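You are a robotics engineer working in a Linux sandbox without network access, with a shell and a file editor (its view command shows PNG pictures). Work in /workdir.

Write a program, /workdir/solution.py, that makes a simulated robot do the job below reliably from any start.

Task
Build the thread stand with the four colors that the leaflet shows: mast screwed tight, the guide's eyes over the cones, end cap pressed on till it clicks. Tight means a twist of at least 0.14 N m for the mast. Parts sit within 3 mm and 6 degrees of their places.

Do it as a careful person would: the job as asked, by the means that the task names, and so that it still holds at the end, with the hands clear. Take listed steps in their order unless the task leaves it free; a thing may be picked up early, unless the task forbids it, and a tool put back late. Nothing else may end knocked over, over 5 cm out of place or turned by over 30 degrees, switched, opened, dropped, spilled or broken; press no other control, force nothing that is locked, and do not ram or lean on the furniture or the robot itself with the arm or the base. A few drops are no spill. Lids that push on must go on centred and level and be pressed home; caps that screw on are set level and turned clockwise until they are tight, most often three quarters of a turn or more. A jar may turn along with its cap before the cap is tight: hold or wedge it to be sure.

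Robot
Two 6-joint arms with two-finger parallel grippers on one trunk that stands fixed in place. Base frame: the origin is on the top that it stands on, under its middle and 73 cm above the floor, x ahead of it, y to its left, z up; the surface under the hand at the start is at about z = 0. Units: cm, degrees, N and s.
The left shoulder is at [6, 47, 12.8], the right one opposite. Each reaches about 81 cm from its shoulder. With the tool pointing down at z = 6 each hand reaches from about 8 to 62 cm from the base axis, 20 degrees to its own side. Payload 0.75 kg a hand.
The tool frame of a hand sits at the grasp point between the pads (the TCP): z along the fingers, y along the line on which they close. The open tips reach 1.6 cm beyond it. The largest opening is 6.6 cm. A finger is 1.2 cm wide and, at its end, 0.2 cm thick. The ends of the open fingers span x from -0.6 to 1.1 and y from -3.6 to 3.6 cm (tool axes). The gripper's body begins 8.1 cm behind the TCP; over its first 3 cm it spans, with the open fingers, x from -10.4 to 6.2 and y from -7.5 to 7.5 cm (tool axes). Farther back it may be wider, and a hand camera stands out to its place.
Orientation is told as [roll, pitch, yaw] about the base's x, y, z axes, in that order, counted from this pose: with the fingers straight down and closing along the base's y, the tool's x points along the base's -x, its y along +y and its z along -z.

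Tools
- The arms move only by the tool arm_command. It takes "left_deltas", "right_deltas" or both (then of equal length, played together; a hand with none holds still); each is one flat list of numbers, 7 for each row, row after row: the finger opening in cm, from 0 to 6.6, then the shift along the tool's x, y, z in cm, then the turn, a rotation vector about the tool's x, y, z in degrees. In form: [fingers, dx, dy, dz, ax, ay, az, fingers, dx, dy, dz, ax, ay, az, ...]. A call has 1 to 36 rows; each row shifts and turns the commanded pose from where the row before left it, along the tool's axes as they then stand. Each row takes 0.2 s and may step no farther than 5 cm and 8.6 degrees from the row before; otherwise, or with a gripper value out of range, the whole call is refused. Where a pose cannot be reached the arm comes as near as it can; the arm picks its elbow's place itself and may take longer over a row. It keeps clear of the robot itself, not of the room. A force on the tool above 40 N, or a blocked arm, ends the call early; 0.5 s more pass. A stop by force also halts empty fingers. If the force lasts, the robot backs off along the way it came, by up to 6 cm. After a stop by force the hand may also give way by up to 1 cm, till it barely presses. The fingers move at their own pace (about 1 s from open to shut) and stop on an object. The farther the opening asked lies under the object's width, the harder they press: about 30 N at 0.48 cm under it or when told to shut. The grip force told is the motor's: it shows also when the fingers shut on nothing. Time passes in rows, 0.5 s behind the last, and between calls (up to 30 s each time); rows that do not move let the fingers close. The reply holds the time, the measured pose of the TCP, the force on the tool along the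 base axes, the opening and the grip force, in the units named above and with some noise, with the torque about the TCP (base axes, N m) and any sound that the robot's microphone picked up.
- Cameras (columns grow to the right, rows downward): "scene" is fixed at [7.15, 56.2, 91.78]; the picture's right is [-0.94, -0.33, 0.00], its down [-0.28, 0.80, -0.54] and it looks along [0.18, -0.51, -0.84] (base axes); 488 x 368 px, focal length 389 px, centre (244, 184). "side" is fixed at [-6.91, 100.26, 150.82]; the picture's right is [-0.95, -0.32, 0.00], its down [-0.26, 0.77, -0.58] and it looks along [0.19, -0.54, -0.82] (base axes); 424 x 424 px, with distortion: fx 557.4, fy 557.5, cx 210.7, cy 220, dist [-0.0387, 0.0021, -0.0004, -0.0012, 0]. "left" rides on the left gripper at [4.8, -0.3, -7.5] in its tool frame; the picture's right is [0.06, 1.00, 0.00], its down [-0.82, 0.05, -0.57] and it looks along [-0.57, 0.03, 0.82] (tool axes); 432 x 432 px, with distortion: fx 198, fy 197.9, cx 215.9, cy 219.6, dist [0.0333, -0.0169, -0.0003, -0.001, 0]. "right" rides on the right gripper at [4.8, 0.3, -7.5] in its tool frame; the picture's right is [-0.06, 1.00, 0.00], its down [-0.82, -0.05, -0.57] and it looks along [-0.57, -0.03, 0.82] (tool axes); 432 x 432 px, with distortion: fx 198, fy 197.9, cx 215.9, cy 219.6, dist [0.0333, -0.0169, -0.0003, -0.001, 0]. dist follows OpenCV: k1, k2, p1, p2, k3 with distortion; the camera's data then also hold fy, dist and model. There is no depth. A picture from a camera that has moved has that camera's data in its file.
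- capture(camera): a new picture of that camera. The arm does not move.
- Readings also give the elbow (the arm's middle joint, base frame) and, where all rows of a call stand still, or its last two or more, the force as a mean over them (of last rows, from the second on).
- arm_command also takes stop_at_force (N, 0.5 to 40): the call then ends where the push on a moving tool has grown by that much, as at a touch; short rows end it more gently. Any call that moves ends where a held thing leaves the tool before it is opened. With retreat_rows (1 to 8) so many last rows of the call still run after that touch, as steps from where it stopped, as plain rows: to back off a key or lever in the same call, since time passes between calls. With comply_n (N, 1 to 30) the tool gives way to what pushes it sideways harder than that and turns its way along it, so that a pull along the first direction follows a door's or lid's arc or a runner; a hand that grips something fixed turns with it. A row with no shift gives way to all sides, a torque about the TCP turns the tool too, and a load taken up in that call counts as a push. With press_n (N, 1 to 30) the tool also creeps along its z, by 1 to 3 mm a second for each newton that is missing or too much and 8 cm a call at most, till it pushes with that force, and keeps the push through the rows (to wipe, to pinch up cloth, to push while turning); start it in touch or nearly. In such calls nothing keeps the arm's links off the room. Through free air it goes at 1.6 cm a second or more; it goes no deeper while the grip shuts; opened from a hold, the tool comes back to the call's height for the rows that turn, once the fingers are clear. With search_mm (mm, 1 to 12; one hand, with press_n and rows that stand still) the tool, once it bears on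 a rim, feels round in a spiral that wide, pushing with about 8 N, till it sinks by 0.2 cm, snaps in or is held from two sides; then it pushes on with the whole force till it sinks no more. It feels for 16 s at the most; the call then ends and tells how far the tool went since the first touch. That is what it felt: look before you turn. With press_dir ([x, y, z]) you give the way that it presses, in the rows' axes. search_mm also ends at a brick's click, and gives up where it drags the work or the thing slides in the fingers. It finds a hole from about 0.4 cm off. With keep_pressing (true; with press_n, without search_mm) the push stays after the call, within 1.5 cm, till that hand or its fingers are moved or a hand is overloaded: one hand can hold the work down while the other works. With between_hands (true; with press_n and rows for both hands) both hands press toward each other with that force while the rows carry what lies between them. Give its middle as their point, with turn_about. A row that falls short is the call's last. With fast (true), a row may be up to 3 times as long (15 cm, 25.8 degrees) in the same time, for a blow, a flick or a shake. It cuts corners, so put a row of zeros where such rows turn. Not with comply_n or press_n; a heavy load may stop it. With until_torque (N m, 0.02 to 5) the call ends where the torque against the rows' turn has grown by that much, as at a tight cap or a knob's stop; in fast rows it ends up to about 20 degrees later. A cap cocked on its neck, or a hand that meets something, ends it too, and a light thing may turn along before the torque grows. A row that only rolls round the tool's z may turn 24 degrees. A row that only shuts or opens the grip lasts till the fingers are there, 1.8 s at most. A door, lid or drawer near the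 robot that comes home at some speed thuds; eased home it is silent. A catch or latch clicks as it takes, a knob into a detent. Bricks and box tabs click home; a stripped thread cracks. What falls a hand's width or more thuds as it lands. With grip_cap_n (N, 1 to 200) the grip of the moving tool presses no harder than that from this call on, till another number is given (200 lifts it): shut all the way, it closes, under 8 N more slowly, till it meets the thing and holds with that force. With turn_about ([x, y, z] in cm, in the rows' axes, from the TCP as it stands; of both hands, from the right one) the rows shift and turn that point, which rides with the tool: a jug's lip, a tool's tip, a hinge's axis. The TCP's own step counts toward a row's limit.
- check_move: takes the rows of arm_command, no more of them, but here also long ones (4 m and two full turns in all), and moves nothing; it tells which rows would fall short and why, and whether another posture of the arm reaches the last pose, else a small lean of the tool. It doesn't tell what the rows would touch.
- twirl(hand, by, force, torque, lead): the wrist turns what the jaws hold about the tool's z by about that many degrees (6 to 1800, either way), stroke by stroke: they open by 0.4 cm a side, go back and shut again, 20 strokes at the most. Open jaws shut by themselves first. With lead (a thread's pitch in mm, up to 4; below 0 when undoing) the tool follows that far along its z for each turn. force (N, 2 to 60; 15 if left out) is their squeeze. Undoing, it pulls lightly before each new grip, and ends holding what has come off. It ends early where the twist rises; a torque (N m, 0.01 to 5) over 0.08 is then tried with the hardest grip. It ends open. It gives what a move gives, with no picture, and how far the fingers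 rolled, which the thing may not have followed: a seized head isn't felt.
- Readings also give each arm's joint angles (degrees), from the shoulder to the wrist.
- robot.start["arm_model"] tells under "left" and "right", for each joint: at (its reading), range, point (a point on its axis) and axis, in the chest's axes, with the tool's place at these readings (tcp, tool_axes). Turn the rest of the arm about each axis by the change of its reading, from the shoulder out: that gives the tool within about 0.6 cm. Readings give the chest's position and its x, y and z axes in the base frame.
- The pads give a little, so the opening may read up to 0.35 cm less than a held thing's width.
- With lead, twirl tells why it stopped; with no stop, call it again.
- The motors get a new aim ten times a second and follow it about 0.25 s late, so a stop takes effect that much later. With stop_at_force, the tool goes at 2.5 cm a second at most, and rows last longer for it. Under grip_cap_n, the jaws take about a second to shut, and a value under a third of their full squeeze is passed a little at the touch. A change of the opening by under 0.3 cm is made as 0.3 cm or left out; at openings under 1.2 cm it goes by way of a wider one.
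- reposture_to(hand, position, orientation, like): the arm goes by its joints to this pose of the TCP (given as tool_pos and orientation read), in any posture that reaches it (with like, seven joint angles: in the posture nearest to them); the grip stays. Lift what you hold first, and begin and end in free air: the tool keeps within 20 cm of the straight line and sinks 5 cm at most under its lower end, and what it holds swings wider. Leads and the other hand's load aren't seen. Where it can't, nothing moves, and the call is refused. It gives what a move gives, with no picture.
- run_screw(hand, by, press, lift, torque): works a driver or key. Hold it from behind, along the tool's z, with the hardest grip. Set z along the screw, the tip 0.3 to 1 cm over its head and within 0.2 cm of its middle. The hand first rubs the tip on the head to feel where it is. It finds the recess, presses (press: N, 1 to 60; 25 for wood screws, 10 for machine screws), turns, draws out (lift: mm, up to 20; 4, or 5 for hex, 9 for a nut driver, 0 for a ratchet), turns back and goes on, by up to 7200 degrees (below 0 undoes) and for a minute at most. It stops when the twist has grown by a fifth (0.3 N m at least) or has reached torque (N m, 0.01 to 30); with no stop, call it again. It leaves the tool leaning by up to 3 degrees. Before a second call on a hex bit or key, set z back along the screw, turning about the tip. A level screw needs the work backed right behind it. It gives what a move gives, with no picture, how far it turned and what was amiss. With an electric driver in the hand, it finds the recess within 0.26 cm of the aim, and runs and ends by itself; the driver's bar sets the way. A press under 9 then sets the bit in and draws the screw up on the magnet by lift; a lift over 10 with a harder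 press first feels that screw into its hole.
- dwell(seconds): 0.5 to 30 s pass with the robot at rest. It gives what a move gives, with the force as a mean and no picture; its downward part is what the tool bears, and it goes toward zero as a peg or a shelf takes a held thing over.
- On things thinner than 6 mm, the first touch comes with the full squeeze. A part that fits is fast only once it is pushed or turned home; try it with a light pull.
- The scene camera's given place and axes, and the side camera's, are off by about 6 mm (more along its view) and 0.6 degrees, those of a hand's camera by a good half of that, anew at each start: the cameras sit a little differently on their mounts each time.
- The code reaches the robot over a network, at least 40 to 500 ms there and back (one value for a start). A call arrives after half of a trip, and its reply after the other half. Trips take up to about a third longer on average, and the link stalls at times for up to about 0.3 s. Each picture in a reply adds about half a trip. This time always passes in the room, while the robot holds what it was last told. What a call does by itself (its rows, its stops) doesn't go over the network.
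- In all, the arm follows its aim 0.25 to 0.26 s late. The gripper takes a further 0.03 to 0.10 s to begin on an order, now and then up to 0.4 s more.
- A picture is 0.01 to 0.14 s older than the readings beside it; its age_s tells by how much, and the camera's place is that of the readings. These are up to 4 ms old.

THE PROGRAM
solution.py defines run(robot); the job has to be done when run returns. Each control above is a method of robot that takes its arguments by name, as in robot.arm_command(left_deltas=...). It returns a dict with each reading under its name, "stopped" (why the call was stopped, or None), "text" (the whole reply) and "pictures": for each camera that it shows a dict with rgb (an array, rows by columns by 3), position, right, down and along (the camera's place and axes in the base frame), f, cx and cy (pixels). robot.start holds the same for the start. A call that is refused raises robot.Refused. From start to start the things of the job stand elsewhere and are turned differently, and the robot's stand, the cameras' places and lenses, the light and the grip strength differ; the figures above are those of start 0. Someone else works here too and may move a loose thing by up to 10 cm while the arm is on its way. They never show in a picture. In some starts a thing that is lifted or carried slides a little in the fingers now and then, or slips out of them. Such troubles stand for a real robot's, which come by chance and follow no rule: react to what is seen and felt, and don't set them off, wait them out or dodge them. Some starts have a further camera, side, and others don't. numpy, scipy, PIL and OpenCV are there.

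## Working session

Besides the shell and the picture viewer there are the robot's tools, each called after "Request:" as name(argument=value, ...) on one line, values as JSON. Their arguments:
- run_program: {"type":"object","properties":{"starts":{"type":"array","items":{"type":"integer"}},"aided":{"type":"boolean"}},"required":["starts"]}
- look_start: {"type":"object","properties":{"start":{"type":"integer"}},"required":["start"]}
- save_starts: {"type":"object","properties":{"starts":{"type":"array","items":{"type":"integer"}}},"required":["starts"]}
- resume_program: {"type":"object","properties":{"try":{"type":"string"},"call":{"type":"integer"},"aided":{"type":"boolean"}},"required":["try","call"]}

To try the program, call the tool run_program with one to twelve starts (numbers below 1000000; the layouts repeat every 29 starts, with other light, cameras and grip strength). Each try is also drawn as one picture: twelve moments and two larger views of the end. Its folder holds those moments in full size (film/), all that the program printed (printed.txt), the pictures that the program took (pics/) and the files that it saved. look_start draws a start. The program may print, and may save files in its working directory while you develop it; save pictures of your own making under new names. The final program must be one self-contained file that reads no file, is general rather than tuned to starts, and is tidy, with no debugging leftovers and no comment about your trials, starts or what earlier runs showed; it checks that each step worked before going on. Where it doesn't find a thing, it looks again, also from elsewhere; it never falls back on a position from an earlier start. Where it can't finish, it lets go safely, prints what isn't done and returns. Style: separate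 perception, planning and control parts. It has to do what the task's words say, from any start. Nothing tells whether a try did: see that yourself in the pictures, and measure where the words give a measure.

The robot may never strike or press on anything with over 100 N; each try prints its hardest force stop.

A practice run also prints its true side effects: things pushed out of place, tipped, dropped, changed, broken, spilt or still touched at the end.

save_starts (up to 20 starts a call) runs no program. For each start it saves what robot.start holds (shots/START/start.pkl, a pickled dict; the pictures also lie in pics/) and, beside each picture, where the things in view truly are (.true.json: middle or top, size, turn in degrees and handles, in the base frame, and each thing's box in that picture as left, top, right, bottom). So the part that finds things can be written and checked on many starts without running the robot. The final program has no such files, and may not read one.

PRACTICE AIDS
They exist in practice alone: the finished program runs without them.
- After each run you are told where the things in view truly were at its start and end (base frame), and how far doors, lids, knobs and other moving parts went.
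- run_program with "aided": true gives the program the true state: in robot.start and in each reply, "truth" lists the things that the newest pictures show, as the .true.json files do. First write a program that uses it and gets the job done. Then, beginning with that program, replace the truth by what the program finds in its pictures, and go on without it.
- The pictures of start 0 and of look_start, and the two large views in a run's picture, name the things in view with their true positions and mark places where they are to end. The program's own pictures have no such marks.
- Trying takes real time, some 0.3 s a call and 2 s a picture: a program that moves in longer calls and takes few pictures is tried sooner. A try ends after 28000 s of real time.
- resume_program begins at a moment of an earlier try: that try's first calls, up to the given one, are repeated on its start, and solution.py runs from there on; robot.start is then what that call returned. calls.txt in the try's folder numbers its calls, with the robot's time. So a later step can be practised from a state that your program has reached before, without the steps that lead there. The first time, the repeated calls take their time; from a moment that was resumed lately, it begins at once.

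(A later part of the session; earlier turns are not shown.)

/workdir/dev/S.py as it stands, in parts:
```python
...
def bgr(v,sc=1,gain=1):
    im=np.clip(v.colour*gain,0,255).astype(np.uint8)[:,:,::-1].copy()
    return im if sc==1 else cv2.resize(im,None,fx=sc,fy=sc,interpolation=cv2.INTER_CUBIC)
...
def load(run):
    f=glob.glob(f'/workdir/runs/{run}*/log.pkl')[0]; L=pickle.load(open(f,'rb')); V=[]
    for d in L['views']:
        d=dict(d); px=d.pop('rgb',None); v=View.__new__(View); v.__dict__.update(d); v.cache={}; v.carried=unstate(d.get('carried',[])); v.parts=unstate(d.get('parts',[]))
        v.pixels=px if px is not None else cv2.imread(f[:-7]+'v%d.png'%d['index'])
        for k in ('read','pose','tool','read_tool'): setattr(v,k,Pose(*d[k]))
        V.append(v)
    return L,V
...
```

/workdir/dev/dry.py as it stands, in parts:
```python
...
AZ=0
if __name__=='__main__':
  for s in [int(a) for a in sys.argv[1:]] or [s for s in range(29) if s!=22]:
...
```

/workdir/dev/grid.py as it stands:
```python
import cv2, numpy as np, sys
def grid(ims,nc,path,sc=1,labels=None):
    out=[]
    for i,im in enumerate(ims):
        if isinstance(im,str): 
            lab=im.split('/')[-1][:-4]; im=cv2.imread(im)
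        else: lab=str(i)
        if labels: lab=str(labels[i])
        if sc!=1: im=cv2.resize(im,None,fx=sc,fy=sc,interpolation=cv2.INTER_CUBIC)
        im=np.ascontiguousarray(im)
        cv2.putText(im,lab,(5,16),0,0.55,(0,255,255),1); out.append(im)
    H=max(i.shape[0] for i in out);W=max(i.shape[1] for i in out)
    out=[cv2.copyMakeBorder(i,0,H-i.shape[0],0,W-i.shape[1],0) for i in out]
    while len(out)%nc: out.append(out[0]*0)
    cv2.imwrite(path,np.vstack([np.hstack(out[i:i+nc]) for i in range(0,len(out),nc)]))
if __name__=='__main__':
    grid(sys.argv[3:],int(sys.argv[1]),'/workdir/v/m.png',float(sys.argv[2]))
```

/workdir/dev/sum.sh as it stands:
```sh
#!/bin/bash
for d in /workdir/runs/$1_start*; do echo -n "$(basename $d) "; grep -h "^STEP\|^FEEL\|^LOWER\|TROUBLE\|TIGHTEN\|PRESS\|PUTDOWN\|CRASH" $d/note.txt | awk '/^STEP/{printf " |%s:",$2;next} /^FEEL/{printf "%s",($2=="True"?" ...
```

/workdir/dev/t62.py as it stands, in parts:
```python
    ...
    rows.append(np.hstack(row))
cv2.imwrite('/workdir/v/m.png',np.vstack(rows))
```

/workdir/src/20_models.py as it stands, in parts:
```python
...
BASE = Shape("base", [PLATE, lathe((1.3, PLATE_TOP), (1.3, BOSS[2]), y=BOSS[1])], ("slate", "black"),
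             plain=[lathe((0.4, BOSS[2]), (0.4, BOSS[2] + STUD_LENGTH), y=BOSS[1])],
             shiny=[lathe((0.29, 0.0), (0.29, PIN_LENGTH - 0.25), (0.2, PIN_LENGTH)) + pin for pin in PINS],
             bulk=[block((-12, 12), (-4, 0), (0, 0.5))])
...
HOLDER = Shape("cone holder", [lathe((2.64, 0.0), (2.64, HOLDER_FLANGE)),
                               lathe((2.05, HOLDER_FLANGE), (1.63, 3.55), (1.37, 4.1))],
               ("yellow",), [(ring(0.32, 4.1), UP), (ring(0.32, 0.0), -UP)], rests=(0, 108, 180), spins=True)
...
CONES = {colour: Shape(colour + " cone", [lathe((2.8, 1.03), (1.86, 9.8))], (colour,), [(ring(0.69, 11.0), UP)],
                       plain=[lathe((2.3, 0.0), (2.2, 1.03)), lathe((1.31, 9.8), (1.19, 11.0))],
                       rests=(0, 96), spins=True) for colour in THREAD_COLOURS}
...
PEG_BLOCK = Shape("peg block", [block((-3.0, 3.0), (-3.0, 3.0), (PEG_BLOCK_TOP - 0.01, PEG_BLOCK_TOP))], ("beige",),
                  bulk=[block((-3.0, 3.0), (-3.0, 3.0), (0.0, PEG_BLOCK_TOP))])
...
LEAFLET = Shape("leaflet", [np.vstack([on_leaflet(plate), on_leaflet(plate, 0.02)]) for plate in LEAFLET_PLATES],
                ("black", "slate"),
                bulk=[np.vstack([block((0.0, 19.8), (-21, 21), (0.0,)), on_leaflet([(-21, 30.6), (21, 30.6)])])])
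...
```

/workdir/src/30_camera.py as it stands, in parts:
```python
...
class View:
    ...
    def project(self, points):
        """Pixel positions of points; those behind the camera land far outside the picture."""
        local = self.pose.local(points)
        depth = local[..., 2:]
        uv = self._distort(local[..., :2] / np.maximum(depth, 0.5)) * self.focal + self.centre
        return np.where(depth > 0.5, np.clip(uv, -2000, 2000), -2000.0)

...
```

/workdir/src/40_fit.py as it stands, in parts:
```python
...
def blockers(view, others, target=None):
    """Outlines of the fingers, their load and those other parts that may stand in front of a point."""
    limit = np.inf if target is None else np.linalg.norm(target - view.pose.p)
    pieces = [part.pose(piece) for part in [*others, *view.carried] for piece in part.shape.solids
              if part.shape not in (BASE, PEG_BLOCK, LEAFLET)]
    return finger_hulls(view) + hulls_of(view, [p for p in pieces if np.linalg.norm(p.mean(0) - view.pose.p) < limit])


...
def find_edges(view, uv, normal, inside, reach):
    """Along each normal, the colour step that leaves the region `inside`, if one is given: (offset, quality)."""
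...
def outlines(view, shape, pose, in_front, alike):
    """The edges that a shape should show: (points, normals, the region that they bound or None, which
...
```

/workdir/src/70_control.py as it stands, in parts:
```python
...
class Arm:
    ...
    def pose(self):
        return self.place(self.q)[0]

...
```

Request:
run_program(starts=[0,21,2,7,16,14,20,4])

```text
start 0: the program ran to its end; ended at 632 s after 390 calls; force stops 0; side effects: none; picture: runs/030_start0/film.png
truly, at the start (base frame, cm): cone stand base middle [20.6, 3.8, 4.6], turned 110.0 degrees; cone holder middle [42.8, 38.9, 3.0], turned 33.0 degrees; cone holder middle [26.0, 32.8, 3.0], turned -90.0 degrees; cone holder middle [34.8, 24.0, 3.0], turned -90.0 degrees; cone holder middle [34.8, 32.8, 3.0], turned -90.0 degrees; blue thread cone middle [35.3, -37.1, 6.1], turned -91.0 degrees; white thread cone middle [26.0, -19.5, 6.1], turned -90.0 degrees; black thread cone middle [26.0, -37.5, 6.1], turned -90.0 degrees; beige thread cone middle [35.0, -19.5, 6.1], turned -90.0 degrees; thread guide middle [43.2, 2.0, 1.6], turned -90.0 degrees; mast middle [27.0, 41.8, 13.8], turned -90.0 degrees; end cap middle [33.7, 43.9, 1.9], turned 61.0 degrees; green work board middle [34.5, 2.0, 0.5], turned -90.0 degrees; red thread cone middle [26.0, -28.5, 6.1], turned -90.0 degrees; leaflet middle [60.9, 11.4, 13.3], turned -86.0 degrees; peg block middle [27.0, 41.8, 2.5], turned -90.0 degrees
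truly, at the end (base frame, cm): cone stand base middle [20.0, 3.9, 4.4], turned 112.0 degrees; cone holder middle [23.7, 1.4, 4.5], turned -33.0 degrees; cone holder middle [18.2, 15.3, 4.0], turned -113.0 degrees; cone holder middle [26.5, -5.5, 4.8], turned -60.0 degrees; cone holder middle [20.9, 8.3, 4.3], turned -132.0 degrees; blue thread cone middle [26.1, -5.5, 8.3], turned -43.0 degrees; white thread cone middle [23.5, 1.5, 8.1], turned -54.0 degrees; black thread cone middle [20.4, 8.3, 7.8], turned -62.0 degrees; beige thread cone middle [17.7, 15.2, 7.5], turned -42.0 degrees; thread guide middle [17.3, 3.7, 23.8], turned 112.0 degrees; mast middle [15.6, 2.6, 14.2], turned -152.0 degrees; end cap middle [14.5, 2.6, 25.3], turned 76.0 degrees; red thread cone middle [26.0, -28.5, 6.1], turned -90.0 degrees; peg block middle [27.0, 41.8, 2.5], turned -90.0 degrees
The leaflet shows: blue, white, black, beige
The thread stand is built.

start 21: the program ran to its end; ended at 1116 s after 734 calls; force stops 0; side effects: cs guide is still touched; picture: runs/030_start21/film.png
truly, at the start (base frame, cm): cone stand base middle [29.8, -3.0, 4.8], turned -90.0 degrees; cone holder middle [26.0, 19.0, 3.0], turned -90.0 degrees; cone holder middle [39.1, 27.7, 3.0], turned -1.0 degrees; cone holder middle [34.6, 16.8, 3.0], turned -1.0 degrees; cone holder middle [45.0, 37.2, 3.0], turned 126.0 degrees; blue thread cone middle [43.5, -28.2, 6.1], turned 54.0 degrees; white thread cone middle [26.0, -24.5, 6.1], turned -90.0 degrees; black thread cone middle [39.4, -37.4, 6.1], turned 13.0 degrees; beige thread cone middle [35.0, -24.5, 6.1], turned -90.0 degrees; thread guide middle [43.9, -4.5, 1.6], turned 96.0 degrees; mast middle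 [27.0, 36.8, 13.8], turned -90.0 degrees; end cap middle [32.9, 40.5, 1.9], turned -107.0 degrees; green work board middle [34.5, -3.0, 0.5], turned -90.0 degrees; red thread cone middle [26.0, -33.5, 6.1], turned -90.0 degrees; leaflet middle [60.9, 10.8, 13.3], turned -90.0 degrees; peg block middle [27.0, 36.8, 2.5], turned -90.0 degrees
truly, at the end (base frame, cm): cone stand base middle [29.8, -3.0, 4.8], turned -90.0 degrees; cone holder middle [27.3, -6.7, 4.6], turned -85.0 degrees; cone holder middle [27.4, 8.3, 4.6], turned -14.0 degrees; cone holder middle [27.3, 0.7, 4.6], turned -28.0 degrees; cone holder middle [27.3, -14.2, 4.6], turned 22.0 degrees; blue thread cone middle [27.4, 8.4, 8.1], turned 99.0 degrees; white thread cone middle [27.2, 0.7, 8.1], turned -63.0 degrees; black thread cone middle [27.2, -6.7, 8.1], turned 64.0 degrees; beige thread cone middle [27.2, -14.1, 8.1], turned -81.0 degrees; thread guide middle [28.6, -2.9, 29.0], turned -90.0 degrees; mast middle [33.5, -3.0, 15.0], turned -112.0 degrees; end cap middle [32.9, 40.5, 1.9], turned -107.0 degrees; green work board middle [34.5, -3.0, 0.5], turned -90.0 degrees; peg block middle [27.0, 36.8, 2.5], turned -90.0 degrees; red thread cone middle [26.0, -33.5, 6.1], turned -90.0 degrees; leaflet middle [60.9, 10.8, 13.3], turned -90.0 degrees
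The leaflet shows: blue, white, black, beige
mast: the mast does not go onto its pin
thread guide: the mast is not where it was
thread guide: the mast is not where it was
thread guide: the mast is not where it was
thread guide: the mast is not where it was
thread guide: the mast is not where it was
thread guide: the mast is not where it was
Stopped: gave up on the thread guide. Not done: thread guide, end cap.
The hands are not parked: there is no room to set the thread guide down.

start 2: the program ran to its end; ended at 652 s after 401 calls; force stops 0; side effects: none; picture: runs/030_start2/film.png
truly, at the start (base frame, cm): cone stand base middle [23.3, 13.2, 4.6], turned -57.0 degrees; cone holder middle [26.0, 34.0, 3.0], turned -90.0 degrees; cone holder middle [44.1, 43.4, 3.0], turned 152.0 degrees; cone holder middle [34.8, 34.0, 3.0], turned -90.0 degrees; cone holder middle [42.3, 34.8, 3.0], turned 27.0 degrees; blue thread cone middle [35.0, -18.5, 6.1], turned -90.0 degrees; white thread cone middle [44.7, -14.9, 6.1], turned 150.0 degrees; black thread cone middle [36.6, -27.1, 6.1], turned -130.0 degrees; beige thread cone middle [35.0, -9.5, 6.1], turned -90.0 degrees; thread guide middle [44.4, 15.5, 1.6], turned 90.0 degrees; mast middle [27.0, 51.8, 13.8], turned -90.0 degrees; end cap middle [44.4, 52.0, 1.9], turned 60.0 degrees; leaflet middle [60.6, 19.6, 13.3], turned -89.0 degrees; green work board middle [34.5, 12.0, 0.5], turned -90.0 degrees; peg block middle [27.0, 51.8, 2.5], turned -90.0 degrees; red thread cone middle [26.0, -18.5, 6.1], turned -90.0 degrees
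truly, at the end (base frame, cm): cone stand base middle [23.2, 13.2, 4.6], turned -57.0 degrees; cone holder middle [15.0, 21.2, 3.9], turned -126.0 degrees; cone holder middle [27.3, 2.4, 4.6], turned 37.0 degrees; cone holder middle [19.0, 15.0, 4.1], turned -136.0 degrees; cone holder middle [23.2, 8.7, 4.4], turned -25.0 degrees; blue thread cone middle [14.8, 21.1, 7.4], turned -79.0 degrees; white thread cone middle [18.8, 15.1, 7.7], turned -159.0 degrees; black thread cone middle [23.1, 8.8, 7.9], turned -80.0 degrees; beige thread cone middle [27.1, 2.6, 8.2], turned -34.0 degrees; thread guide middle [22.7, 13.6, 24.2], turned -57.0 degrees; mast middle [25.7, 15.2, 15.0], turned -156.0 degrees; end cap middle [25.1, 15.2, 26.1], turned -30.0 degrees; red thread cone middle [26.0, -18.5, 6.1], turned -90.0 degrees; peg block middle [27.0, 51.8, 2.5], turned -90.0 degrees; green work board middle [34.5, 12.0, 0.5], turned -90.0 degrees
The leaflet shows: blue, white, black, beige
The thread stand is built.

start 7: the program ran to its end; ended at 779 s after 465 calls; force stops 0; side effects: none; picture: runs/030_start7/film.png
truly, at the start (base frame, cm): cone stand base middle [23.4, -0.5, 4.6], turned 130.0 degrees; cone holder middle [34.1, 29.3, 3.0], turned 51.0 degrees; cone holder middle [35.3, 48.0, 2.7], turned -73.0 degrees; cone holder middle [34.3, 21.2, 3.0], turned -3.0 degrees; cone holder middle [44.5, 42.9, 3.0], turned -34.0 degrees; blue thread cone middle [45.9, -24.8, 6.1], turned -13.0 degrees; white thread cone middle [31.3, -40.4, 6.1], turned -1.0 degrees; black thread cone middle [40.0, -37.7, 6.1], turned -162.0 degrees; beige thread cone middle [35.7, -19.8, 6.1], turned -89.0 degrees; thread guide middle [44.4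, 23.1, 1.6], turned 91.0 degrees; mast middle [27.1, 41.4, 13.8], turned -89.0 degrees; end cap middle [33.1, 39.1, 1.9], turned -123.0 degrees; red thread cone middle [26.8, -28.9, 6.1], turned -89.0 degrees; green work board middle [35.0, 1.7, 0.5], turned -89.0 degrees; leaflet middle [61.9, 15.3, 13.3], turned -85.0 degrees; peg block middle [27.1, 41.4, 2.5], turned -89.0 degrees
truly, at the end (base frame, cm): cone stand base middle [23.3, -0.5, 4.6], turned 131.0 degrees; cone holder middle [27.7, -1.7, 4.5], turned 17.0 degrees; cone holder middle [17.9, 9.7, 4.1], turned -161.0 degrees; cone holder middle [32.6, -7.4, 4.6], turned -48.0 degrees; cone holder middle [22.8, 4.1, 4.3], turned -95.0 degrees; blue thread cone middle [32.4, -7.4, 8.2], turned 27.0 degrees; white thread cone middle [27.7, -1.6, 8.0], turned 74.0 degrees; black thread cone middle [22.6, 4.2, 7.8], turned -83.0 degrees; beige thread cone middle [17.7, 9.8, 7.7], turned -30.0 degrees; thread guide middle [34.3, 7.0, 1.6], turned 121.0 degrees; mast middle [20.2, -2.9, 14.6], turned -132.0 degrees; end cap middle [33.1, 39.2, 1.9], turned -123.0 degrees; red thread cone middle [26.9, -28.9, 6.1], turned -89.0 degrees; peg block middle [27.1, 41.4, 2.5], turned -89.0 degrees
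The leaflet shows: blue, white, black, beige
thread guide: the mast is not where it was
thread guide: the mast is not where it was
thread guide: the mast is not where it was
thread guide: the mast is not where it was
thread guide: the mast is not where it was
thread guide: a place is out of reach
Stopped: gave up on the thread guide. Not done: thread guide, end cap.

start 16: the program ran to its end; ended at 731 s after 422 calls; force stops 0; side effects: none; picture: runs/030_start16/film.png
truly, at the start (base frame, cm): cone stand base middle [29.8, 2.0, 4.8], turned -90.0 degrees; cone holder middle [26.0, 24.0, 3.0], turned -90.0 degrees; cone holder middle [43.3, 37.5, 3.0], turned -154.0 degrees; cone holder middle [34.8, 24.0, 3.0], turned -90.0 degrees; cone holder middle [35.5, 43.9, 3.0], turned -9.0 degrees; blue thread cone middle [38.7, -38.3, 6.1], turned -72.0 degrees; white thread cone middle [26.0, -19.5, 6.1], turned -90.0 degrees; black thread cone middle [38.4, -29.2, 6.1], turned -139.0 degrees; beige thread cone middle [35.0, -19.5, 6.1], turned -90.0 degrees; thread guide middle [43.2, 2.0, 1.6], turned -90.0 degrees; mast middle [27.0, 41.8, 13.8], turned -90.0 degrees; end cap middle [43.1, 48.7, 1.1], turned -168.0 degrees; red thread cone middle [26.0, -28.5, 6.1], turned -90.0 degrees; green work board middle [34.5, 2.0, 0.5], turned -90.0 degrees; peg block middle [27.0, 41.8, 2.5], turned -90.0 degrees; leaflet middle [62.8, 17.3, 13.3], turned -88.0 degrees
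truly, at the end (base frame, cm): cone stand base middle [29.8, 2.0, 4.8], turned -90.0 degrees; cone holder middle [27.3, 13.3, 4.6], turned -92.0 degrees; cone holder middle [27.3, -1.7, 4.6], turned 161.0 degrees; cone holder middle [27.3, 5.7, 4.6], turned -125.0 degrees; cone holder middle [27.3, -9.2, 4.6], turned 62.0 degrees; blue thread cone middle [27.3, 13.4, 8.1], turned -39.0 degrees; white thread cone middle [27.3, 5.6, 8.1], turned -70.0 degrees; black thread cone middle [27.2, -1.7, 8.1], turned -103.0 degrees; beige thread cone middle [27.2, -9.2, 8.1], turned -69.0 degrees; thread guide middle [30.7, 2.0, 24.4], turned -89.0 degrees; mast middle [33.5, 2.0, 15.0], turned -134.0 degrees; end cap middle [33.5, 2.0, 26.1], turned 65.0 degrees; red thread cone middle [26.0, -28.5, 6.1], turned -90.0 degrees; peg block middle [27.0, 41.8, 2.5], turned -90.0 degrees
The leaflet shows: blue, white, black, beige
The thread stand is built.

start 14: the program ran to its end; ended at 800 s after 476 calls; force stops 0; side effects: cs guide is still touched; picture: runs/030_start14/film.png
truly, at the start (base frame, cm): cone stand base middle [24.9, 0.9, 4.8], turned 100.0 degrees; cone holder middle [26.0, 24.0, 3.0], turned -90.0 degrees; cone holder middle [45.4, 35.1, 3.0], turned -23.0 degrees; cone holder middle [34.8, 24.0, 3.0], turned -90.0 degrees; cone holder middle [43.1, 46.2, 3.0], turned -159.0 degrees; blue thread cone middle [35.4, -31.2, 6.1], turned 56.0 degrees; white thread cone middle [44.8, -25.1, 6.1], turned 111.0 degrees; black thread cone middle [32.9, -51.3, 2.2], turned -7.0 degrees; beige thread cone middle [35.0, -19.5, 6.1], turned -90.0 degrees; thread guide middle [39.5, -0.3, 1.6], turned 92.0 degrees; mast middle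 [27.0, 41.8, 13.8], turned -90.0 degrees; end cap middle [36.5, 44.4, 1.9], turned 77.0 degrees; red thread cone middle [26.0, -28.5, 6.1], turned -90.0 degrees; green work board middle [34.5, 2.0, 0.5], turned -90.0 degrees; peg block middle [27.0, 41.8, 2.5], turned -90.0 degrees; leaflet middle [61.5, 10.6, 13.3], turned -87.0 degrees
truly, at the end (base frame, cm): cone stand base middle [24.7, 0.9, 4.8], turned 100.0 degrees; cone holder middle [27.8, -2.4, 4.6], turned -109.0 degrees; cone holder middle [25.3, 12.3, 4.6], turned -19.0 degrees; cone holder middle [29.1, -9.8, 4.6], turned -89.0 degrees; cone holder middle [26.5, 5.0, 4.6], turned 136.0 degrees; blue thread cone middle [29.0, -9.7, 8.1], turned 90.0 degrees; white thread cone middle [27.7, -2.3, 8.1], turned 147.0 degrees; black thread cone middle [26.5, 5.0, 8.1], turned -25.0 degrees; beige thread cone middle [25.2, 12.3, 8.1], turned -39.0 degrees; thread guide middle [24.3, -36.3, 32.7], turned 110.0 degrees; mast middle [21.1, 0.2, 15.0], turned -143.0 degrees; end cap middle [36.5, 44.4, 1.9], turned 77.0 degrees; red thread cone middle [26.0, -28.5, 6.1], turned -90.0 degrees; peg block middle [27.0, 41.8, 2.5], turned -90.0 degrees
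The leaflet shows: blue, white, black, beige
thread guide: there is no way to bring the thread guide to its seat
thread guide: there is no way to bring the thread guide to its seat
thread guide: there is no way to bring the thread guide to its seat
thread guide: there is no way to bring the thread guide to its seat
thread guide: there is no way to bring the thread guide to its seat
thread guide: there is no way to bring the thread guide to its seat
Stopped: gave up on the thread guide. Not done: thread guide, end cap.
The hands are not parked: there is no room to set the thread guide down.

start 20: the program ran to its end; ended at 900 s after 652 calls; force stops 0; side effects: none; picture: runs/030_start20/film.png
truly, at the start (base frame, cm): cone stand base middle [29.8, 2.0, 4.8], turned -90.0 degrees; cone holder middle [42.0, 29.8, 3.0], turned 106.0 degrees; cone holder middle [40.4, 48.4, 2.6], turned -76.0 degrees; cone holder middle [34.8, 24.0, 3.0], turned -90.0 degrees; cone holder middle [45.0, 37.4, 3.0], turned -94.0 degrees; blue thread cone middle [35.0, -28.5, 6.1], turned -90.0 degrees; white thread cone middle [26.0, -19.5, 6.1], turned -90.0 degrees; black thread cone middle [35.5, -36.1, 6.1], turned -108.0 degrees; beige thread cone middle [35.0, -19.5, 6.1], turned -90.0 degrees; thread guide middle [44.3, 4.8, 1.6], turned -96.0 degrees; mast middle [27.0, 41.8, 13.8], turned -90.0 degrees; end cap middle [34.3, 32.5, 1.9], turned 180.0 degrees; green work board middle [34.5, 2.0, 0.5], turned -90.0 degrees; red thread cone middle [26.0, -28.5, 6.1], turned -90.0 degrees; leaflet middle [61.6, 16.5, 13.3], turned -88.0 degrees; peg block middle [27.0, 41.8, 2.5], turned -90.0 degrees
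truly, at the end (base frame, cm): cone stand base middle [29.8, 2.0, 4.8], turned -90.0 degrees; cone holder middle [27.3, 5.8, 4.6], turned 70.0 degrees; cone holder middle [27.3, -9.2, 4.6], turned -118.0 degrees; cone holder middle [27.4, 13.2, 4.6], turned -104.0 degrees; cone holder middle [27.3, -1.7, 4.6], turned 163.0 degrees; blue thread cone middle [27.4, 13.3, 8.1], turned -28.0 degrees; white thread cone middle [27.4, 5.9, 8.1], turned -69.0 degrees; black thread cone middle [27.2, -1.7, 8.1], turned -66.0 degrees; beige thread cone middle [27.2, -9.1, 8.1], turned -61.0 degrees; thread guide middle [30.7, 1.8, 24.4], turned -87.0 degrees; mast middle [33.5, 2.0, 15.0], turned -133.0 degrees; end cap middle [33.5, 2.0, 26.1], turned 101.0 degrees; red thread cone middle [26.0, -28.5, 6.1], turned -90.0 degrees; peg block middle [27.0, 41.8, 2.5], turned -90.0 degrees
The leaflet shows: blue, white, black, beige
cone holder: a cone holder is no longer where it was
mast: the mast does not go onto its pin
The thread stand is built.

start 4: the program ran to its end; ended at 838 s after 488 calls; force stops 0; side effects: none; picture: runs/030_start4/film.png
truly, at the start (base frame, cm): cone stand base middle [25.8, 1.4, 4.8], turned -76.0 degrees; cone holder middle [26.0, 24.0, 3.0], turned -90.0 degrees; cone holder middle [26.0, 32.8, 3.0], turned -90.0 degrees; cone holder middle [34.8, 24.0, 3.0], turned -90.0 degrees; cone holder middle [37.6, 43.9, 3.0], turned 85.0 degrees; blue thread cone middle [39.9, -35.3, 6.1], turned 146.0 degrees; white thread cone middle [26.0, -19.5, 6.1], turned -90.0 degrees; black thread cone middle [30.9, -39.8, 6.1], turned 17.0 degrees; beige thread cone middle [35.0, -19.5, 6.1], turned -90.0 degrees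; thread guide middle [43.2, 2.0, 1.6], turned -90.0 degrees; mast middle [27.0, 41.8, 13.8], turned -90.0 degrees; end cap middle [42.9, 28.4, 1.9], turned -132.0 degrees; red thread cone middle [26.0, -28.5, 6.1], turned -90.0 degrees; green work board middle [34.5, 2.0, 0.5], turned -90.0 degrees; peg block middle [27.0, 41.8, 2.5], turned -90.0 degrees; leaflet middle [63.5, 5.0, 13.3], turned -90.0 degrees
truly, at the end (base frame, cm): cone stand base middle [25.8, 1.4, 4.8], turned -76.0 degrees; cone holder middle [22.4, 4.5, 4.6], turned -102.0 degrees; cone holder middle [24.3, -2.8, 4.6], turned -97.0 degrees; cone holder middle [20.6, 11.8, 4.6], turned -120.0 degrees; cone holder middle [26.1, -10.0, 4.6], turned 154.0 degrees; blue thread cone middle [20.7, 12.0, 8.1], turned -85.0 degrees; white thread cone middle [22.5, 4.7, 8.1], turned -27.0 degrees; black thread cone middle [24.2, -2.8, 8.1], turned 70.0 degrees; beige thread cone middle [26.0, -9.9, 8.1], turned -66.0 degrees; thread guide middle [26.6, 1.6, 24.4], turned -77.0 degrees; mast middle [29.4, 2.3, 15.0], turned -136.0 degrees; end cap middle [29.4, 2.3, 26.1], turned -150.0 degrees; red thread cone middle [26.0, -28.5, 6.1], turned -90.0 degrees; peg block middle [27.0, 41.8, 2.5], turned -90.0 degrees
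The leaflet shows: blue, white, black, beige
cone holder: a cone holder is no longer where it was
The thread stand is built.
```

```bash
cd /workdir; dev/sum.sh 030; grep -h "THREAD\|TIGHTEN\|SEATED mast\|SEATED thread" runs/030_*/note.txt | cut -c1-130
```

```text
030_start0  |0:+ |1:+ |2:+ |3:+ |4:+ |5:+ |6:-+ |7:>+ |8:-+TT |9:+ |10:+PT CALLS 390 MB 266 cpu 54.78
030_start14  |0:---+ |1:+ |2:+ |3:+ |4:+ |5:+ |6:>-+ |7:>+ |8:--+TT |9:!!!!!!!! CALLS 476 MB 266 cpu 66.14
      6 TROUBLE there is no way to bring the thread guide to its seat ['persist', 'do', 'fit', 'destination']
      1 TROUBLE gave up on the thread guide ['<module>', 'run', 'run', 'persist']
      1 TROUBLE there is no room to set the thread guide down ['<module>', 'run', 'run', 'clear_hands', 'aside']
030_start16  |0:+ |1:+ |2:+ |3:+ |4:+ |5:+ |6:+ |7:+ |8:--+TT |9:>+ |10:>+PT CALLS 422 MB 266 cpu 65.28
030_start2  |0:+ |1:+ |2:+ |3:+ |4:>+ |5:+ |6:--+ |7:+ |8:+TT |9:+ |10:-+PT CALLS 401 MB 263 cpu 55.26
030_start20  |0:+ |1:+ |2:+ |3:!-+ |4:>+ |5:+ |6:+ |7:+ |8:----------------!----+TT |9:>+ |10:-+PT CALLS 652 MB 266 cpu 65.3
      1 TROUBLE a cone holder is no longer where it was ['pick', 'look', 'check']
      1 TROUBLE the mast does not go onto its pin ['persist', 'do', 'fit', 'insert']
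030_start21  |0:+ |1:+ |2:------+ |3:>+ |4:--+ |5:-+ |6:+ |7:+ |8:----------------!-+TT |9:>!!!!!!!! CALLS 734 MB 356 cpu 131.58
      1 TROUBLE the mast does not go onto its pin ['persist', 'do', 'fit', 'insert']
      6 TROUBLE the mast is not where it was ['do', 'fit', 'insert', 'aim']
      1 TROUBLE gave up on the thread guide ['<module>', 'run', 'run', 'persist']
      1 TROUBLE there is no room to set the thread guide down ['<module>', 'run', 'run', 'clear_hands', 'aside']
030_start4  |0:!+ |1:+ |2:+ |3:-+ |4:-+ |5:+ |6:+ |7:+ |8:-+TT |9:>---------+ |10:+PT CALLS 488 MB 273 cpu 88.46
      1 TROUBLE a cone holder is no longer where it was ['pick', 'look', 'check']
030_start7  |0:-+ |1:+ |2:+ |3:+ |4:+ |5:+ |6:+ |7:---+ |8:--+TT |9:!!!!!!!> CALLS 465 MB 267 cpu 76.69
      5 TROUBLE the mast is not where it was ['do', 'fit', 'insert', 'aim']
      1 TROUBLE a place is out of reach ['persist', 'recover', 'slide', 'line']
      1 TROUBLE gave up on the thread guide ['<module>', 'run', 'run', 'persist']
THREAD [  14.89    4.22 -149.05] [ 0.1  -0.01 -0.07] [-0.25 -0.03  0.02]
SEATED mast p[-0.07 -0.16  0.02] t1.0/-59 y-86.9
TIGHTEN True left [-0.15 -0.03  0.32] lean 5.79
SEATED thread guide p[ 0.46 -0.19  0.07] t8.0/-79 y-0.2
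THREAD [   1.54    2.12 -119.65] [ 0.18 -0.23  0.01] [-0.46  0.13  0.02]
SEATED mast p[-0.01 -0.2   0.03] t0.5/-74 y110.2
TIGHTEN True left [-0.15 -0.07  0.27] lean 0.51
THREAD [ -0.05  -0.3  -69.79] [ 0.06  0.02 -0.02] [-0.04 -0.07  0.13]
SEATED mast p[-0.11 -0.05  0.08] t0.1/-108 y-134.2
TIGHTEN True left [0.32 0.07 0.48] lean 12.18
SEATED thread guide p[-0.02 -0.03  0.06] t6.1/-89 y-0.3
THREAD [  10.12    1.41 -159.41] [-0.19  0.15 -0.08] [0.18 0.16 0.04]
SEATED mast p[ 0.1  -0.08  0.01] t0.2/27 y167.1
TIGHTEN True left [0.04 0.04 0.29] lean 3.88
SEATED thread guide p[ 0.03 -0.06  0.02] t3.9/-93 y0.1
THREAD [ -0.34   0.26 -59.66] [-0.15 -0.02 -0.03] [-0.14 -0.35  0.08]
SEATED mast p[-0.35 -0.02  0.  ] t0.0/22 y-136.8
TIGHTEN True left [0.14 0.01 0.36] lean 12.17
SEATED thread guide p[0.08 0.1  0.23] t6.7/-87 y1.5
THREAD [ -0.13  -0.08 -40.56] [ 0.02 -0.02  0.01] [-0.04 -0.28  0.08]
SEATED mast p[-0.11 -0.05 -0.11] t0.4/-38 y64.1
TIGHTEN True right [-0.19  0.26  0.28] lean 8.18
THREAD [ -0.05   0.45 -89.62] [ 0.07 -0.05  0.01] [ 0.15 -0.01  0.1 ]
SEATED mast p[-0.09 -0.03  0.01] t0.2/47 y-155.0
TIGHTEN True left [-0.15  0.04  0.28] lean 0.48
SEATED thread guide p[0.1  0.14 0.09] t5.5/-81 y0.2
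THREAD [  4.08   0.76 -79.59] [-0.13 -0.05 -0.03] [ 0.05 -0.1   0.09]
SEATED mast p[ 0.03 -0.2  -0.04] t0.3/-98 y-89.7
TIGHTEN True right [-0.04  0.07  0.27] lean 1.96
```

```bash
cd /workdir && for s in 21 7 14; do echo == $s; awk '/^STEP 9/{f=1} f' runs/030_start$s/note.txt | grep -v "^   [a-z]\|^  #\|travelled\|settled" | cut -c1-150 | awk '/^SURVEY/{n++} n<1' | head -24; done
```

```text
== 21
STEP 9 thread guide MB 356
PICK thread guide right lean 0 p[41.64 -5.06  0.9 ] t0.0/158 y95.6 q [48. 53. 44.  0. 83. 42.]
 refit thread guide v120 1 p[41.64 -5.    0.87] t0.0/26 y95.9 moved [ 0.    0.06 -0.03] 0.86/280 
 load v121 slid [ 0.02  0.18 -0.  ] turned [-0.07 -0.57  0.38] 0.83/219   g1.08
PUTDOWN right p[ 40.88 -31.21   2.9 ] t178.4/107 y179.8
 load v122 slid [-0.03  0.04  0.01] turned [-0.36  0.12 -0.1 ] 0.82/213   g1.08
 refit thread guide v123 1 p[ 37.94 -31.16   0.87] t0.0/139 y89.6 moved [-0.02 -0.02 -0.03] 0.95/319 
PICK thread guide right lean 20 p[ 37.94 -31.16   0.87] t0.0/139 y89.6 q [21. 27. 94.  7. 78. 19.]
 refit thread guide v124 1 p[ 37.88 -31.13   0.72] t1.0/-38 y89.5 moved [-0.06  0.03 -0.15] 0.65/198 0.89/275 
 load v125 slid [ 0.04  0.11 -0.14] turned [ 0.75 -1.09  0.43] 0.71/144 WIDE  g1.08
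INSERT right q [  68.   26.   51.  -20.   95. -115.]
 load v126 slid [-0.02  0.09 -0.06] turned [-0.05 -0.18  0.24] 0.63/125 WIDE  g1.08
 refit base v126 1 p[30.39 -3.21  0.93] t0.0/89 y-90.3 moved [ 0.01  0.03 -0.  ] 0.98/48 
 refit mast v126 1 p[34.07 -3.32  3.82] t0.3/-8 y-90.3 moved [0. 0. 0.] 0.00/0 0.89/8 FAILED
 load v127 slid [ 0.01 -0.03  0.01] turned [ 0.07  0.14 -0.15] 0.69/137 WIDE  g1.08
 refit base v127 1 p[30.37 -3.21  0.93] t0.0/74 y-90.4 moved [-0.02 -0.   -0.  ] 0.98/42 
 refit mast v127 1 p[34.06 -3.32  3.82] t0.3/-8 y-90.4 moved [0. 0. 0.] 0.91/10 0.92/11 FAILED
 load v128 slid [ 0.01  0.04 -0.01] turned [-0.17  0.04  0.07] 0.59/114 WIDE  g1.08
 refit base v128 1 p[30.38 -3.2   0.93] t0.0/-126 y-90.3 moved [ 0.01  0.01 -0.  ] 0.98/45 
 refit mast v128 1 p[34.07 -3.31  3.82] t0.3/-8 y-90.3 moved [0. 0. 0.] 0.90/9 0.90/9 FAILED
TROUBLE the mast is not where it was ['do', 'fit', 'outer', 'insert', 'aim']
== 7
STEP 9 thread guide MB 267
PICK thread guide left lean 30 p[41.97 22.75  0.91] t0.0/-163 y90.2 q [  28.   41.   71.   14.   95. -154.]
 refit thread guide v71 1 p[42.19 22.75  0.87] t0.0/4 y90.3 moved [ 0.22  0.   -0.05] 0.94/290 
 load v72 slid [ 0.02 -0.03  0.02] turned [ 0.5  -1.25  0.1 ] 0.96/189   g2.51
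INSERT left q [ 65.  28.  50.  26.  93. -72.]
 load v73 slid [ 0.05 -0.04  0.15] turned [ 0.16  0.14 -0.17] 0.88/176   g2.51
 refit base v73 1 p[23.79 -0.69  0.65] t2.0/-175 y130.2 moved [0. 0. 0.] 0.00/0 0.00/0 FAILED
 refit mast v73 1 p[20.93 -3.    3.37] t1.9/-178 y130.2 moved [0. 0. 0.] 0.89/8 0.89/8 FAILED
 load v74 slid [ 0.05 -0.1   0.06] turned [ 0.42  0.07 -0.06] 0.88/175   g2.51
 refit base v74 1 p[23.79 -0.69  0.65] t2.0/-175 y130.2 moved [0. 0. 0.] 0.00/0 0.00/0 FAILED
 refit mast v74 1 p[20.93 -3.    3.37] t1.9/-178 y130.2 moved [0. 0. 0.] 0.87/13 0.94/15 FAILED
 load v75 slid [-0.1   0.04 -0.23] turned [-0.39 -0.18  0.2 ] 0.81/160   g2.51
 refit base v75 1 p[23.79 -0.69  0.65] t2.0/-175 y130.2 moved [0. 0. 0.] 0.00/0 0.00/0 FAILED
 refit mast v75 1 p[20.93 -3.    3.37] t1.9/-178 y130.2 moved [0. 0. 0.] 0.84/16 0.89/16 FAILED
TROUBLE the mast is not where it was ['do', 'fit', 'outer', 'insert', 'aim']
== 14
STEP 9 thread guide MB 266
PICK thread guide right lean 0 p[36.73 -0.51  0.92] t0.0/-172 y92.3 q [54. 53. 43.  0. 84. 52.]
 refit thread guide v79 1 p[36.83 -0.51  0.88] t0.0/-31 y92.4 moved [ 0.1   0.   -0.04] 0.90/291 
 load v80 slid [ 0.02 -0.14 -0.02] turned [-0.15 -0.7  -0.35] 0.84/217   g1.08
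TROUBLE there is no way to bring the thread guide to its seat ['outer', 'persist', 'do', 'fit', 'destination']
```

```bash
cd /workdir/dev && cat > t61.py <<'E'
from S import *
def marked(v,parts,sc=1.15,gain=1.3):
    im=bgr(v,sc,gain); carried=v.carried
    for p in parts+carried:
        if p.shape in (LEAFLET,PEG_BLOCK) or np.linalg.norm(p.middle-v.pose.p)>30: continue
        others=[q for q in parts if q is not p]; v.carried=[] if p in carried else carried
        if p.shape in CONES.values() and p.seat or p.shape is HOLDER and p.seat: continue
        for P,nr,ins,ex in outlines(v,p.shape,p.pose,blockers(v,others,None if p.shape is BASE else p.pose(p.shape.pieces[0].mean(0))),[]):
            uv=v.project(P); off,q=find_edges(v,uv,nr,ins,2); ok=(abs(off)<1)&(q>.3)
            for m,col in ((ok,(0,255,0)),(~ok&(q>.3),(0,0,255)),(q<=.3,(255,0,255))):
                for u in uv[m]: cv2.circle(im,tuple(np.round((u+.5)*sc-.5).astype(int)),1,col,-1)
    v.carried=carried
    return im
if __name__=='__main__':
  ims=[]
  for a in sys.argv[1:]:
    run,idx=a.split(':'); L,V=load(run)
    for i in map(int,idx.split(',')):
        v=V[i]; im=marked(v,v.parts); cv2.putText(im,str(i),(5,20),0,.7,(0,255,255),2); ims.append(im)
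  while len(ims)%3: ims.append(ims[0]*0)
  cv2.imwrite('/workdir/v/m.png',np.vstack([np.hstack(ims[i:i+3]) for i in range(0,len(ims),3)]))
E
python3 t61.py 030_start21:126,127,128 030_start7:73,74,75
```

```text
(no output)
```

View /workdir/v/m.png

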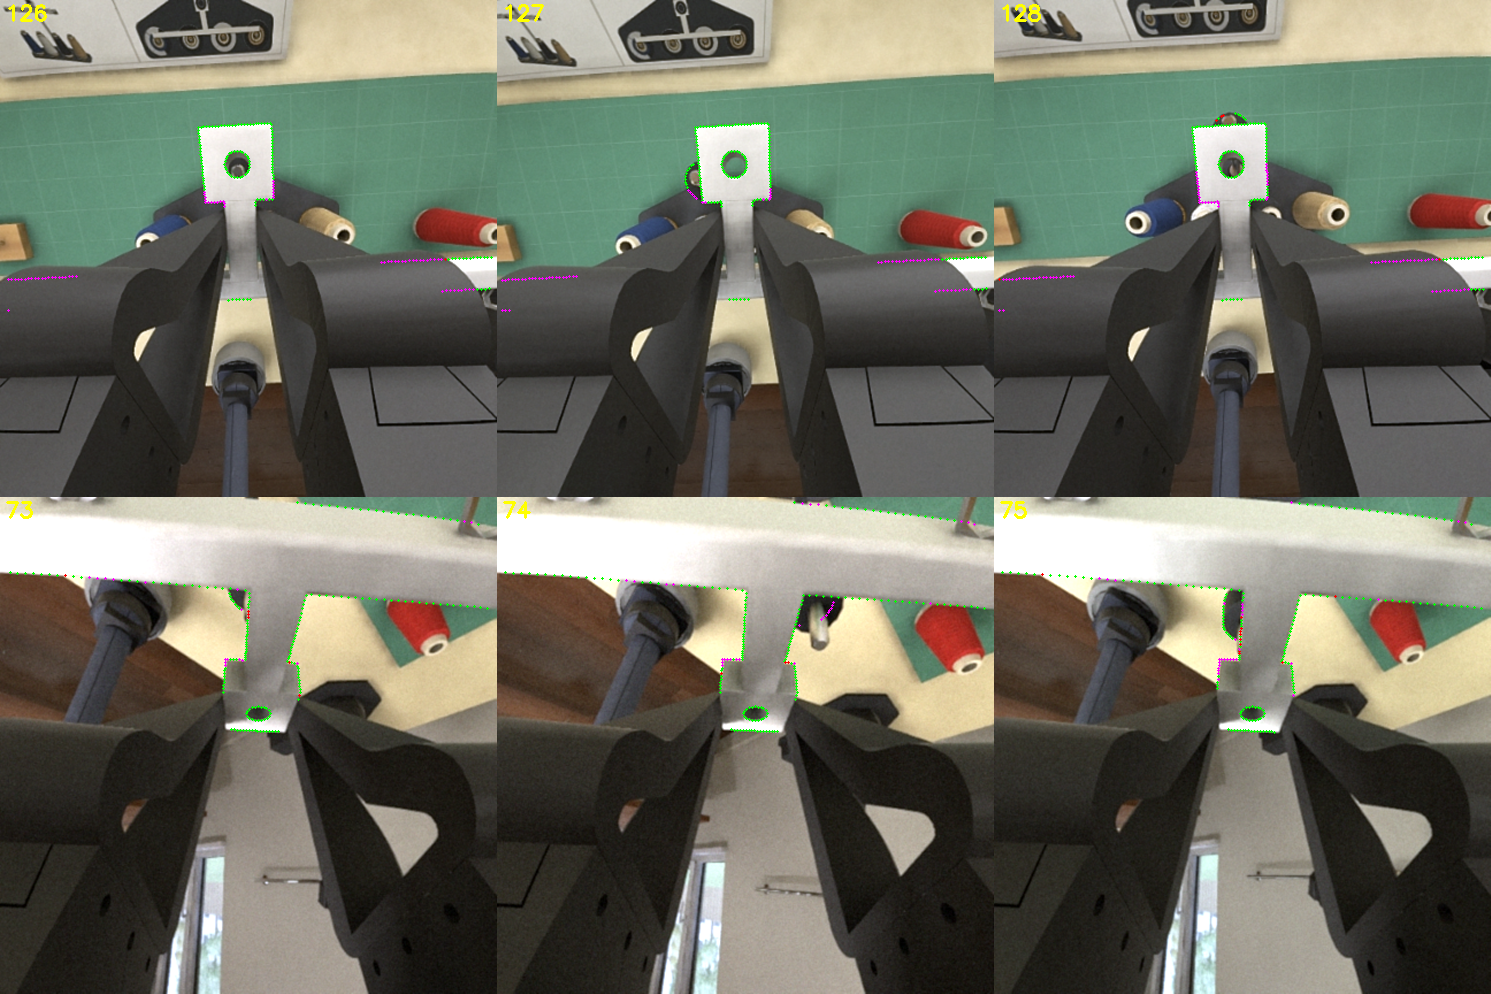

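```bash
cd /workdir && for s in 20 21; do echo == $s; awk '/^STEP 9/{exit} /^STEP 8/{f=1} f' runs/030_start$s/note.txt | grep  "^FEEL\|^INSERT\|^LOWER\|TROUBLE\|^AIMED\| load " | sed 's/side.*Fz/Fz/; s/  */ /g' | cut -c1-130 | awk '{if($1=="load"){printf "%s %s %s %s |",$2,$(NF-4),$(NF-3),$(NF-2)} else if($1=="AIMED"){printf "%s ",$0} else print}' ; done
```

```text
== 20
v81 0.08 -0.33 -0.02] |INSERT left q [59. 26. 52. -2. 88. 5.]
v82 0.05 -0. ] |FEEL False off [ 0.2 -0.09] h [0.64 0.62 0.61] Fz 2.6
v83 [-0.05 0.06 0.01] |FEEL False off [-0.12 0.12] h [0.61 0.38 0.06 0.04 0.32] Fz -6.7
v84 [-0.09 -0.03 0.02] |FEEL False off [0.01 0.15] h [ 0.43 0.37 0.18 0.1 0.09 0.01 -0.03 -0.03] Fz 0.1
v85 0.12 0.1 -0.03] |AIMED [ 0. -0.04 0. ] FEEL False off [-0.01 -0.01] h [0.12 0.05 0.04 0.03] Fz 1.4
v86 [-0.02 0.05 0.01] |FEEL False off [-0.13 0.2 ] h [0.32 0.44 0.44] Fz -0.5
v87 -0.07 0. ] |AIMED [ 0. -0.04 0. ] FEEL False off [0.01 0.08] h [ 0.7 0.3 0.3 0.29 0.28 0.24 0.18 -0. 0. ] Fz 3.2
v88 0.03 -0.28 -0.01] |AIMED [-0.04 -0.08 0. ] FEEL False off [0.11 0.02] h [0.36 0.36 0.36 0.46 0.46] Fz 0.3
v89 0.07 -0.02 -0.02] |AIMED [-0.08 -0.08 0. ] FEEL False off [ 0.05 -0.12] h [ 0.71 0.62 0.18 0.11 0.17 -0.03 -0.03 -0.03] Fz -2.7
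v90 [-0.05 -0.41 0.01] |AIMED [-0.12 -0.04 0. ] FEEL False off [-0.02 -0.16] h [0.51 0.48 0.34 0.28] Fz 1.9
v91 [-0.07 -0. 0.02] |AIMED [-0.08 -0.04 0. ] FEEL False off [ 0.06 -0.16] h [ 0.86 0.6 0.29 0.15 0.14 0.15 -0.01 -0.01 -0.02] Fz 3.1
v92 0.16 -0.78 -0.04] |AIMED [-0.08 0. 0. ] FEEL False off [-0.11 0.09] h [0.19 0.19 0.29 0.33 0.26 0.2 ] Fz -2.3
v93 0.09 0.08 -0.02] |AIMED [0.12 0.08 0. ] FEEL False off [-0.06 0.02] h [ 0.68 0.54 0.27 0.1 -0.03 -0.03 -0.01 -0.03 -0.03 -0.01] Fz 0.7
v94 0.07 -0.68 -0.03] |AIMED [-0.12 -0.04 0. ] FEEL False off [0.06 0.13] h [0.5 0.51 0.49] Fz 2.4
v95 0.09 0.01 -0.02] |AIMED [-0.12 -0.04 0. ] FEEL False off [0.16 0.14] h [ 0.76 0.6 0.21 0.23 0.21 0.13 -0.03 -0.02 -0.02] Fz 0.8
v96 [-0.22 -0.54 0.04] |AIMED [-0.12 -0.04 0. ] FEEL False off [ 0.23 -0.3 ] h [ 0.49 0.48 0.02 -0. 0.03 -0.04 -0.05 -0.06] Fz 1.2
v97 [-0.23 -0.05 0.05] |AIMED [-0.12 -0.04 0. ] FEEL False off [ 0.15 -0.01] h [ 0.54 0.49 0.38 0.24 0.24 0.19 -0. -0.03 -0.02] Fz 3.7
TROUBLE the mast does not go onto its pin ['persist', 'do', 'fit', 'outer', 'insert']
INSERT left q [58. 29. 46. 0. 93. -1.]
v106 [-0.14 -0.89 0.04] |FEEL False off [0.15 0.06] h [ 0.47 0.37 0.3 0.29 0.01 -0.02 -0.03 -0.24 -0.26 -0.28] Fz 2.5
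v107 0.15 0.34 -0.03] |FEEL False off [ 0.05 -0.06] h [ 0.83 0.57 0.34 0.29 0.15 0.11 0.03 -0.01 -0.03] Fz 3.2
v108 [-0.06 -0.01 0.01] |AIMED [-0.04 0. 0. ] FEEL False off [-0.07 0.04] h [0.38 0.33 0.34 0.61] Fz -7.2
v109 [-0.03 -0.04 0.01] |FEEL False off [ 0.06 -0.06] h [0.51 0.42 0.27 0.02 0. 0.01 0. 0.01] Fz 6.5
v110 -0.44 0. ] |AIMED [-0.04 0.04 0. ] FEEL True off [ 0.02 -0.02] h [ 0.51 0.41 0.25 -0.04 -0.02 -0.07 -0.11 -0.45 -0.5 -0.71] Fz 1.5
v111 0.11 0.17 -0.02] |LOWER True [ 0.12 0.12 -0.06] F [ 8.2 -12.8 6.1]
== 21
v89 -0.5 -0.1 ] |INSERT left q [61. 35. 38. -2. 86. 3.]
v90 0.05 0.1 -0.02] |FEEL False off [-0.08 0. ] h [ 0.27 0.03 -0.01 0.04 -0.06 -0.1 -0.11] Fz -0.7
v91 [-0.04 0.19 0.02] |AIMED [0.04 0. 0. ] FEEL False off [-0.12 0.16] h [-0.08 -0.04 0.07] Fz -7.2
v92 [-0.1 1.5 0.04] |AIMED [0.04 0. 0. ] FEEL False off [-0.14 0.17] h [ 0.11 -0.08 -0.07 -0.05] Fz -0.9
v93 [-0.02 0.02 0.01] |AIMED [ 0.04 -0.04 0. ] FEEL False off [0.07 0.1 ] h [ 0.27 -0.06 -0.05 -0.06 -0.05] Fz -0.2
v94 [-0.02 0. 0.01] |AIMED [ 0. -0.04 0. ] FEEL False off [-0.01 0.12] h [ 0.81 0.63 0.57 0.39 -0.07 -0.06 -0.06] Fz -2.0
v95 [-0.02 0.37 0.01] |AIMED [ 0.04 -0.08 0. ] FEEL False off [-0.07 -0.03] h [ 0.43 0.41 0.06 -0.05 -0.06 -0.06 -0.04] Fz -0.4
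v96 0.44 0. ] |AIMED [ 0.08 -0.04 0. ] FEEL False off [-0.03 0.02] h [ 0.24 0.11 0.1 0.1 -0.03 -0.06 -0.04] Fz -5.0
v97 [-0.04 0. 0.02] |AIMED [ 0.08 -0.08 0. ] FEEL False off [0.09 0.23] h [ 0.43 0.41 0.04 -0.06 -0.07 -0.08] Fz 0.1
v98 [-0.05 0.47 0.02] |AIMED [ 0.04 -0.12 0. ] FEEL False off [-0.05 -0.03] h [ 0.56 0.55 0.43 0.11 -0.02 -0.04 -0.05 -0.04 -0.04] Fz 3.4
v99 0.07 -0.1 ] |AIMED [ 0.12 -0.08 0. ] FEEL False off [-0.05 0.01] h [ 0.48 0.46 0.24 0.19 -0.06 -0.05] Fz -1.6
v100 [-0.09 -0.39 0.04] |AIMED [-0.16 -0.04 0. ] FEEL False off [-0.07 0.07] h [0.29 0.28 0.31 0.31 0.3 0.27] Fz 1.8
v101 -0.02 0. ] |AIMED [ 0.16 -0.08 0. ] FEEL False off [-0.02 0.06] h [0.42 0.09 0.11 0.12 0.13 0.15] Fz 1.2
v102 [-0.04 0. 0.02] |AIMED [-0.16 -0.08 0. ] FEEL False off [-0.11 0.05] h [0.36 0.18 0.17 0.18 0.19 0.22] Fz -2.2
v103 0.02 0.02 -0.01] |AIMED [-0.12 -0.12 0. ] FEEL False off [-0.12 0.27] h [ 0.52 0.51 0.11 -0.06 -0.05 -0.05] Fz 0.8
v104 0.08 0.75 -0.03] |AIMED [-0.12 -0.12 0. ] FEEL False off [-0.05 -0.02] h [0.27 0.2 0.18 0.2 0.21 0.02 0.05] Fz 3.0
v105 [-0.12 0.01 0.05] |AIMED [ 0.16 -0.16 0. ] FEEL False off [-0.05 -0.02] h [ 0.61 0.47 0.43 0.28 -0.01 -0.05 -0.06] Fz -0.1
TROUBLE the mast does not go onto its pin ['persist', 'do', 'fit', 'outer', 'insert']
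INSERT left q [61. 31. 47. -2. 79. 3.]
v114 [-0.17 -1.23 0.08] |FEEL False off [-0.14 0.08] h [0.33 0.33 0.37 0.31 0.37 0.38] Fz 1.4
v115 0.02 0.06 -0.01] |FEEL True off [-0.07 0.02] h [ 0.76 0.56 0.34 0.17 -0.25 -0.3 -0.73] Fz -4.2
v116 0.07 0.17 -0.03] |LOWER True [-0.12 -0.14 -0.12] F [ 8.4 -14.8 4.7]
```

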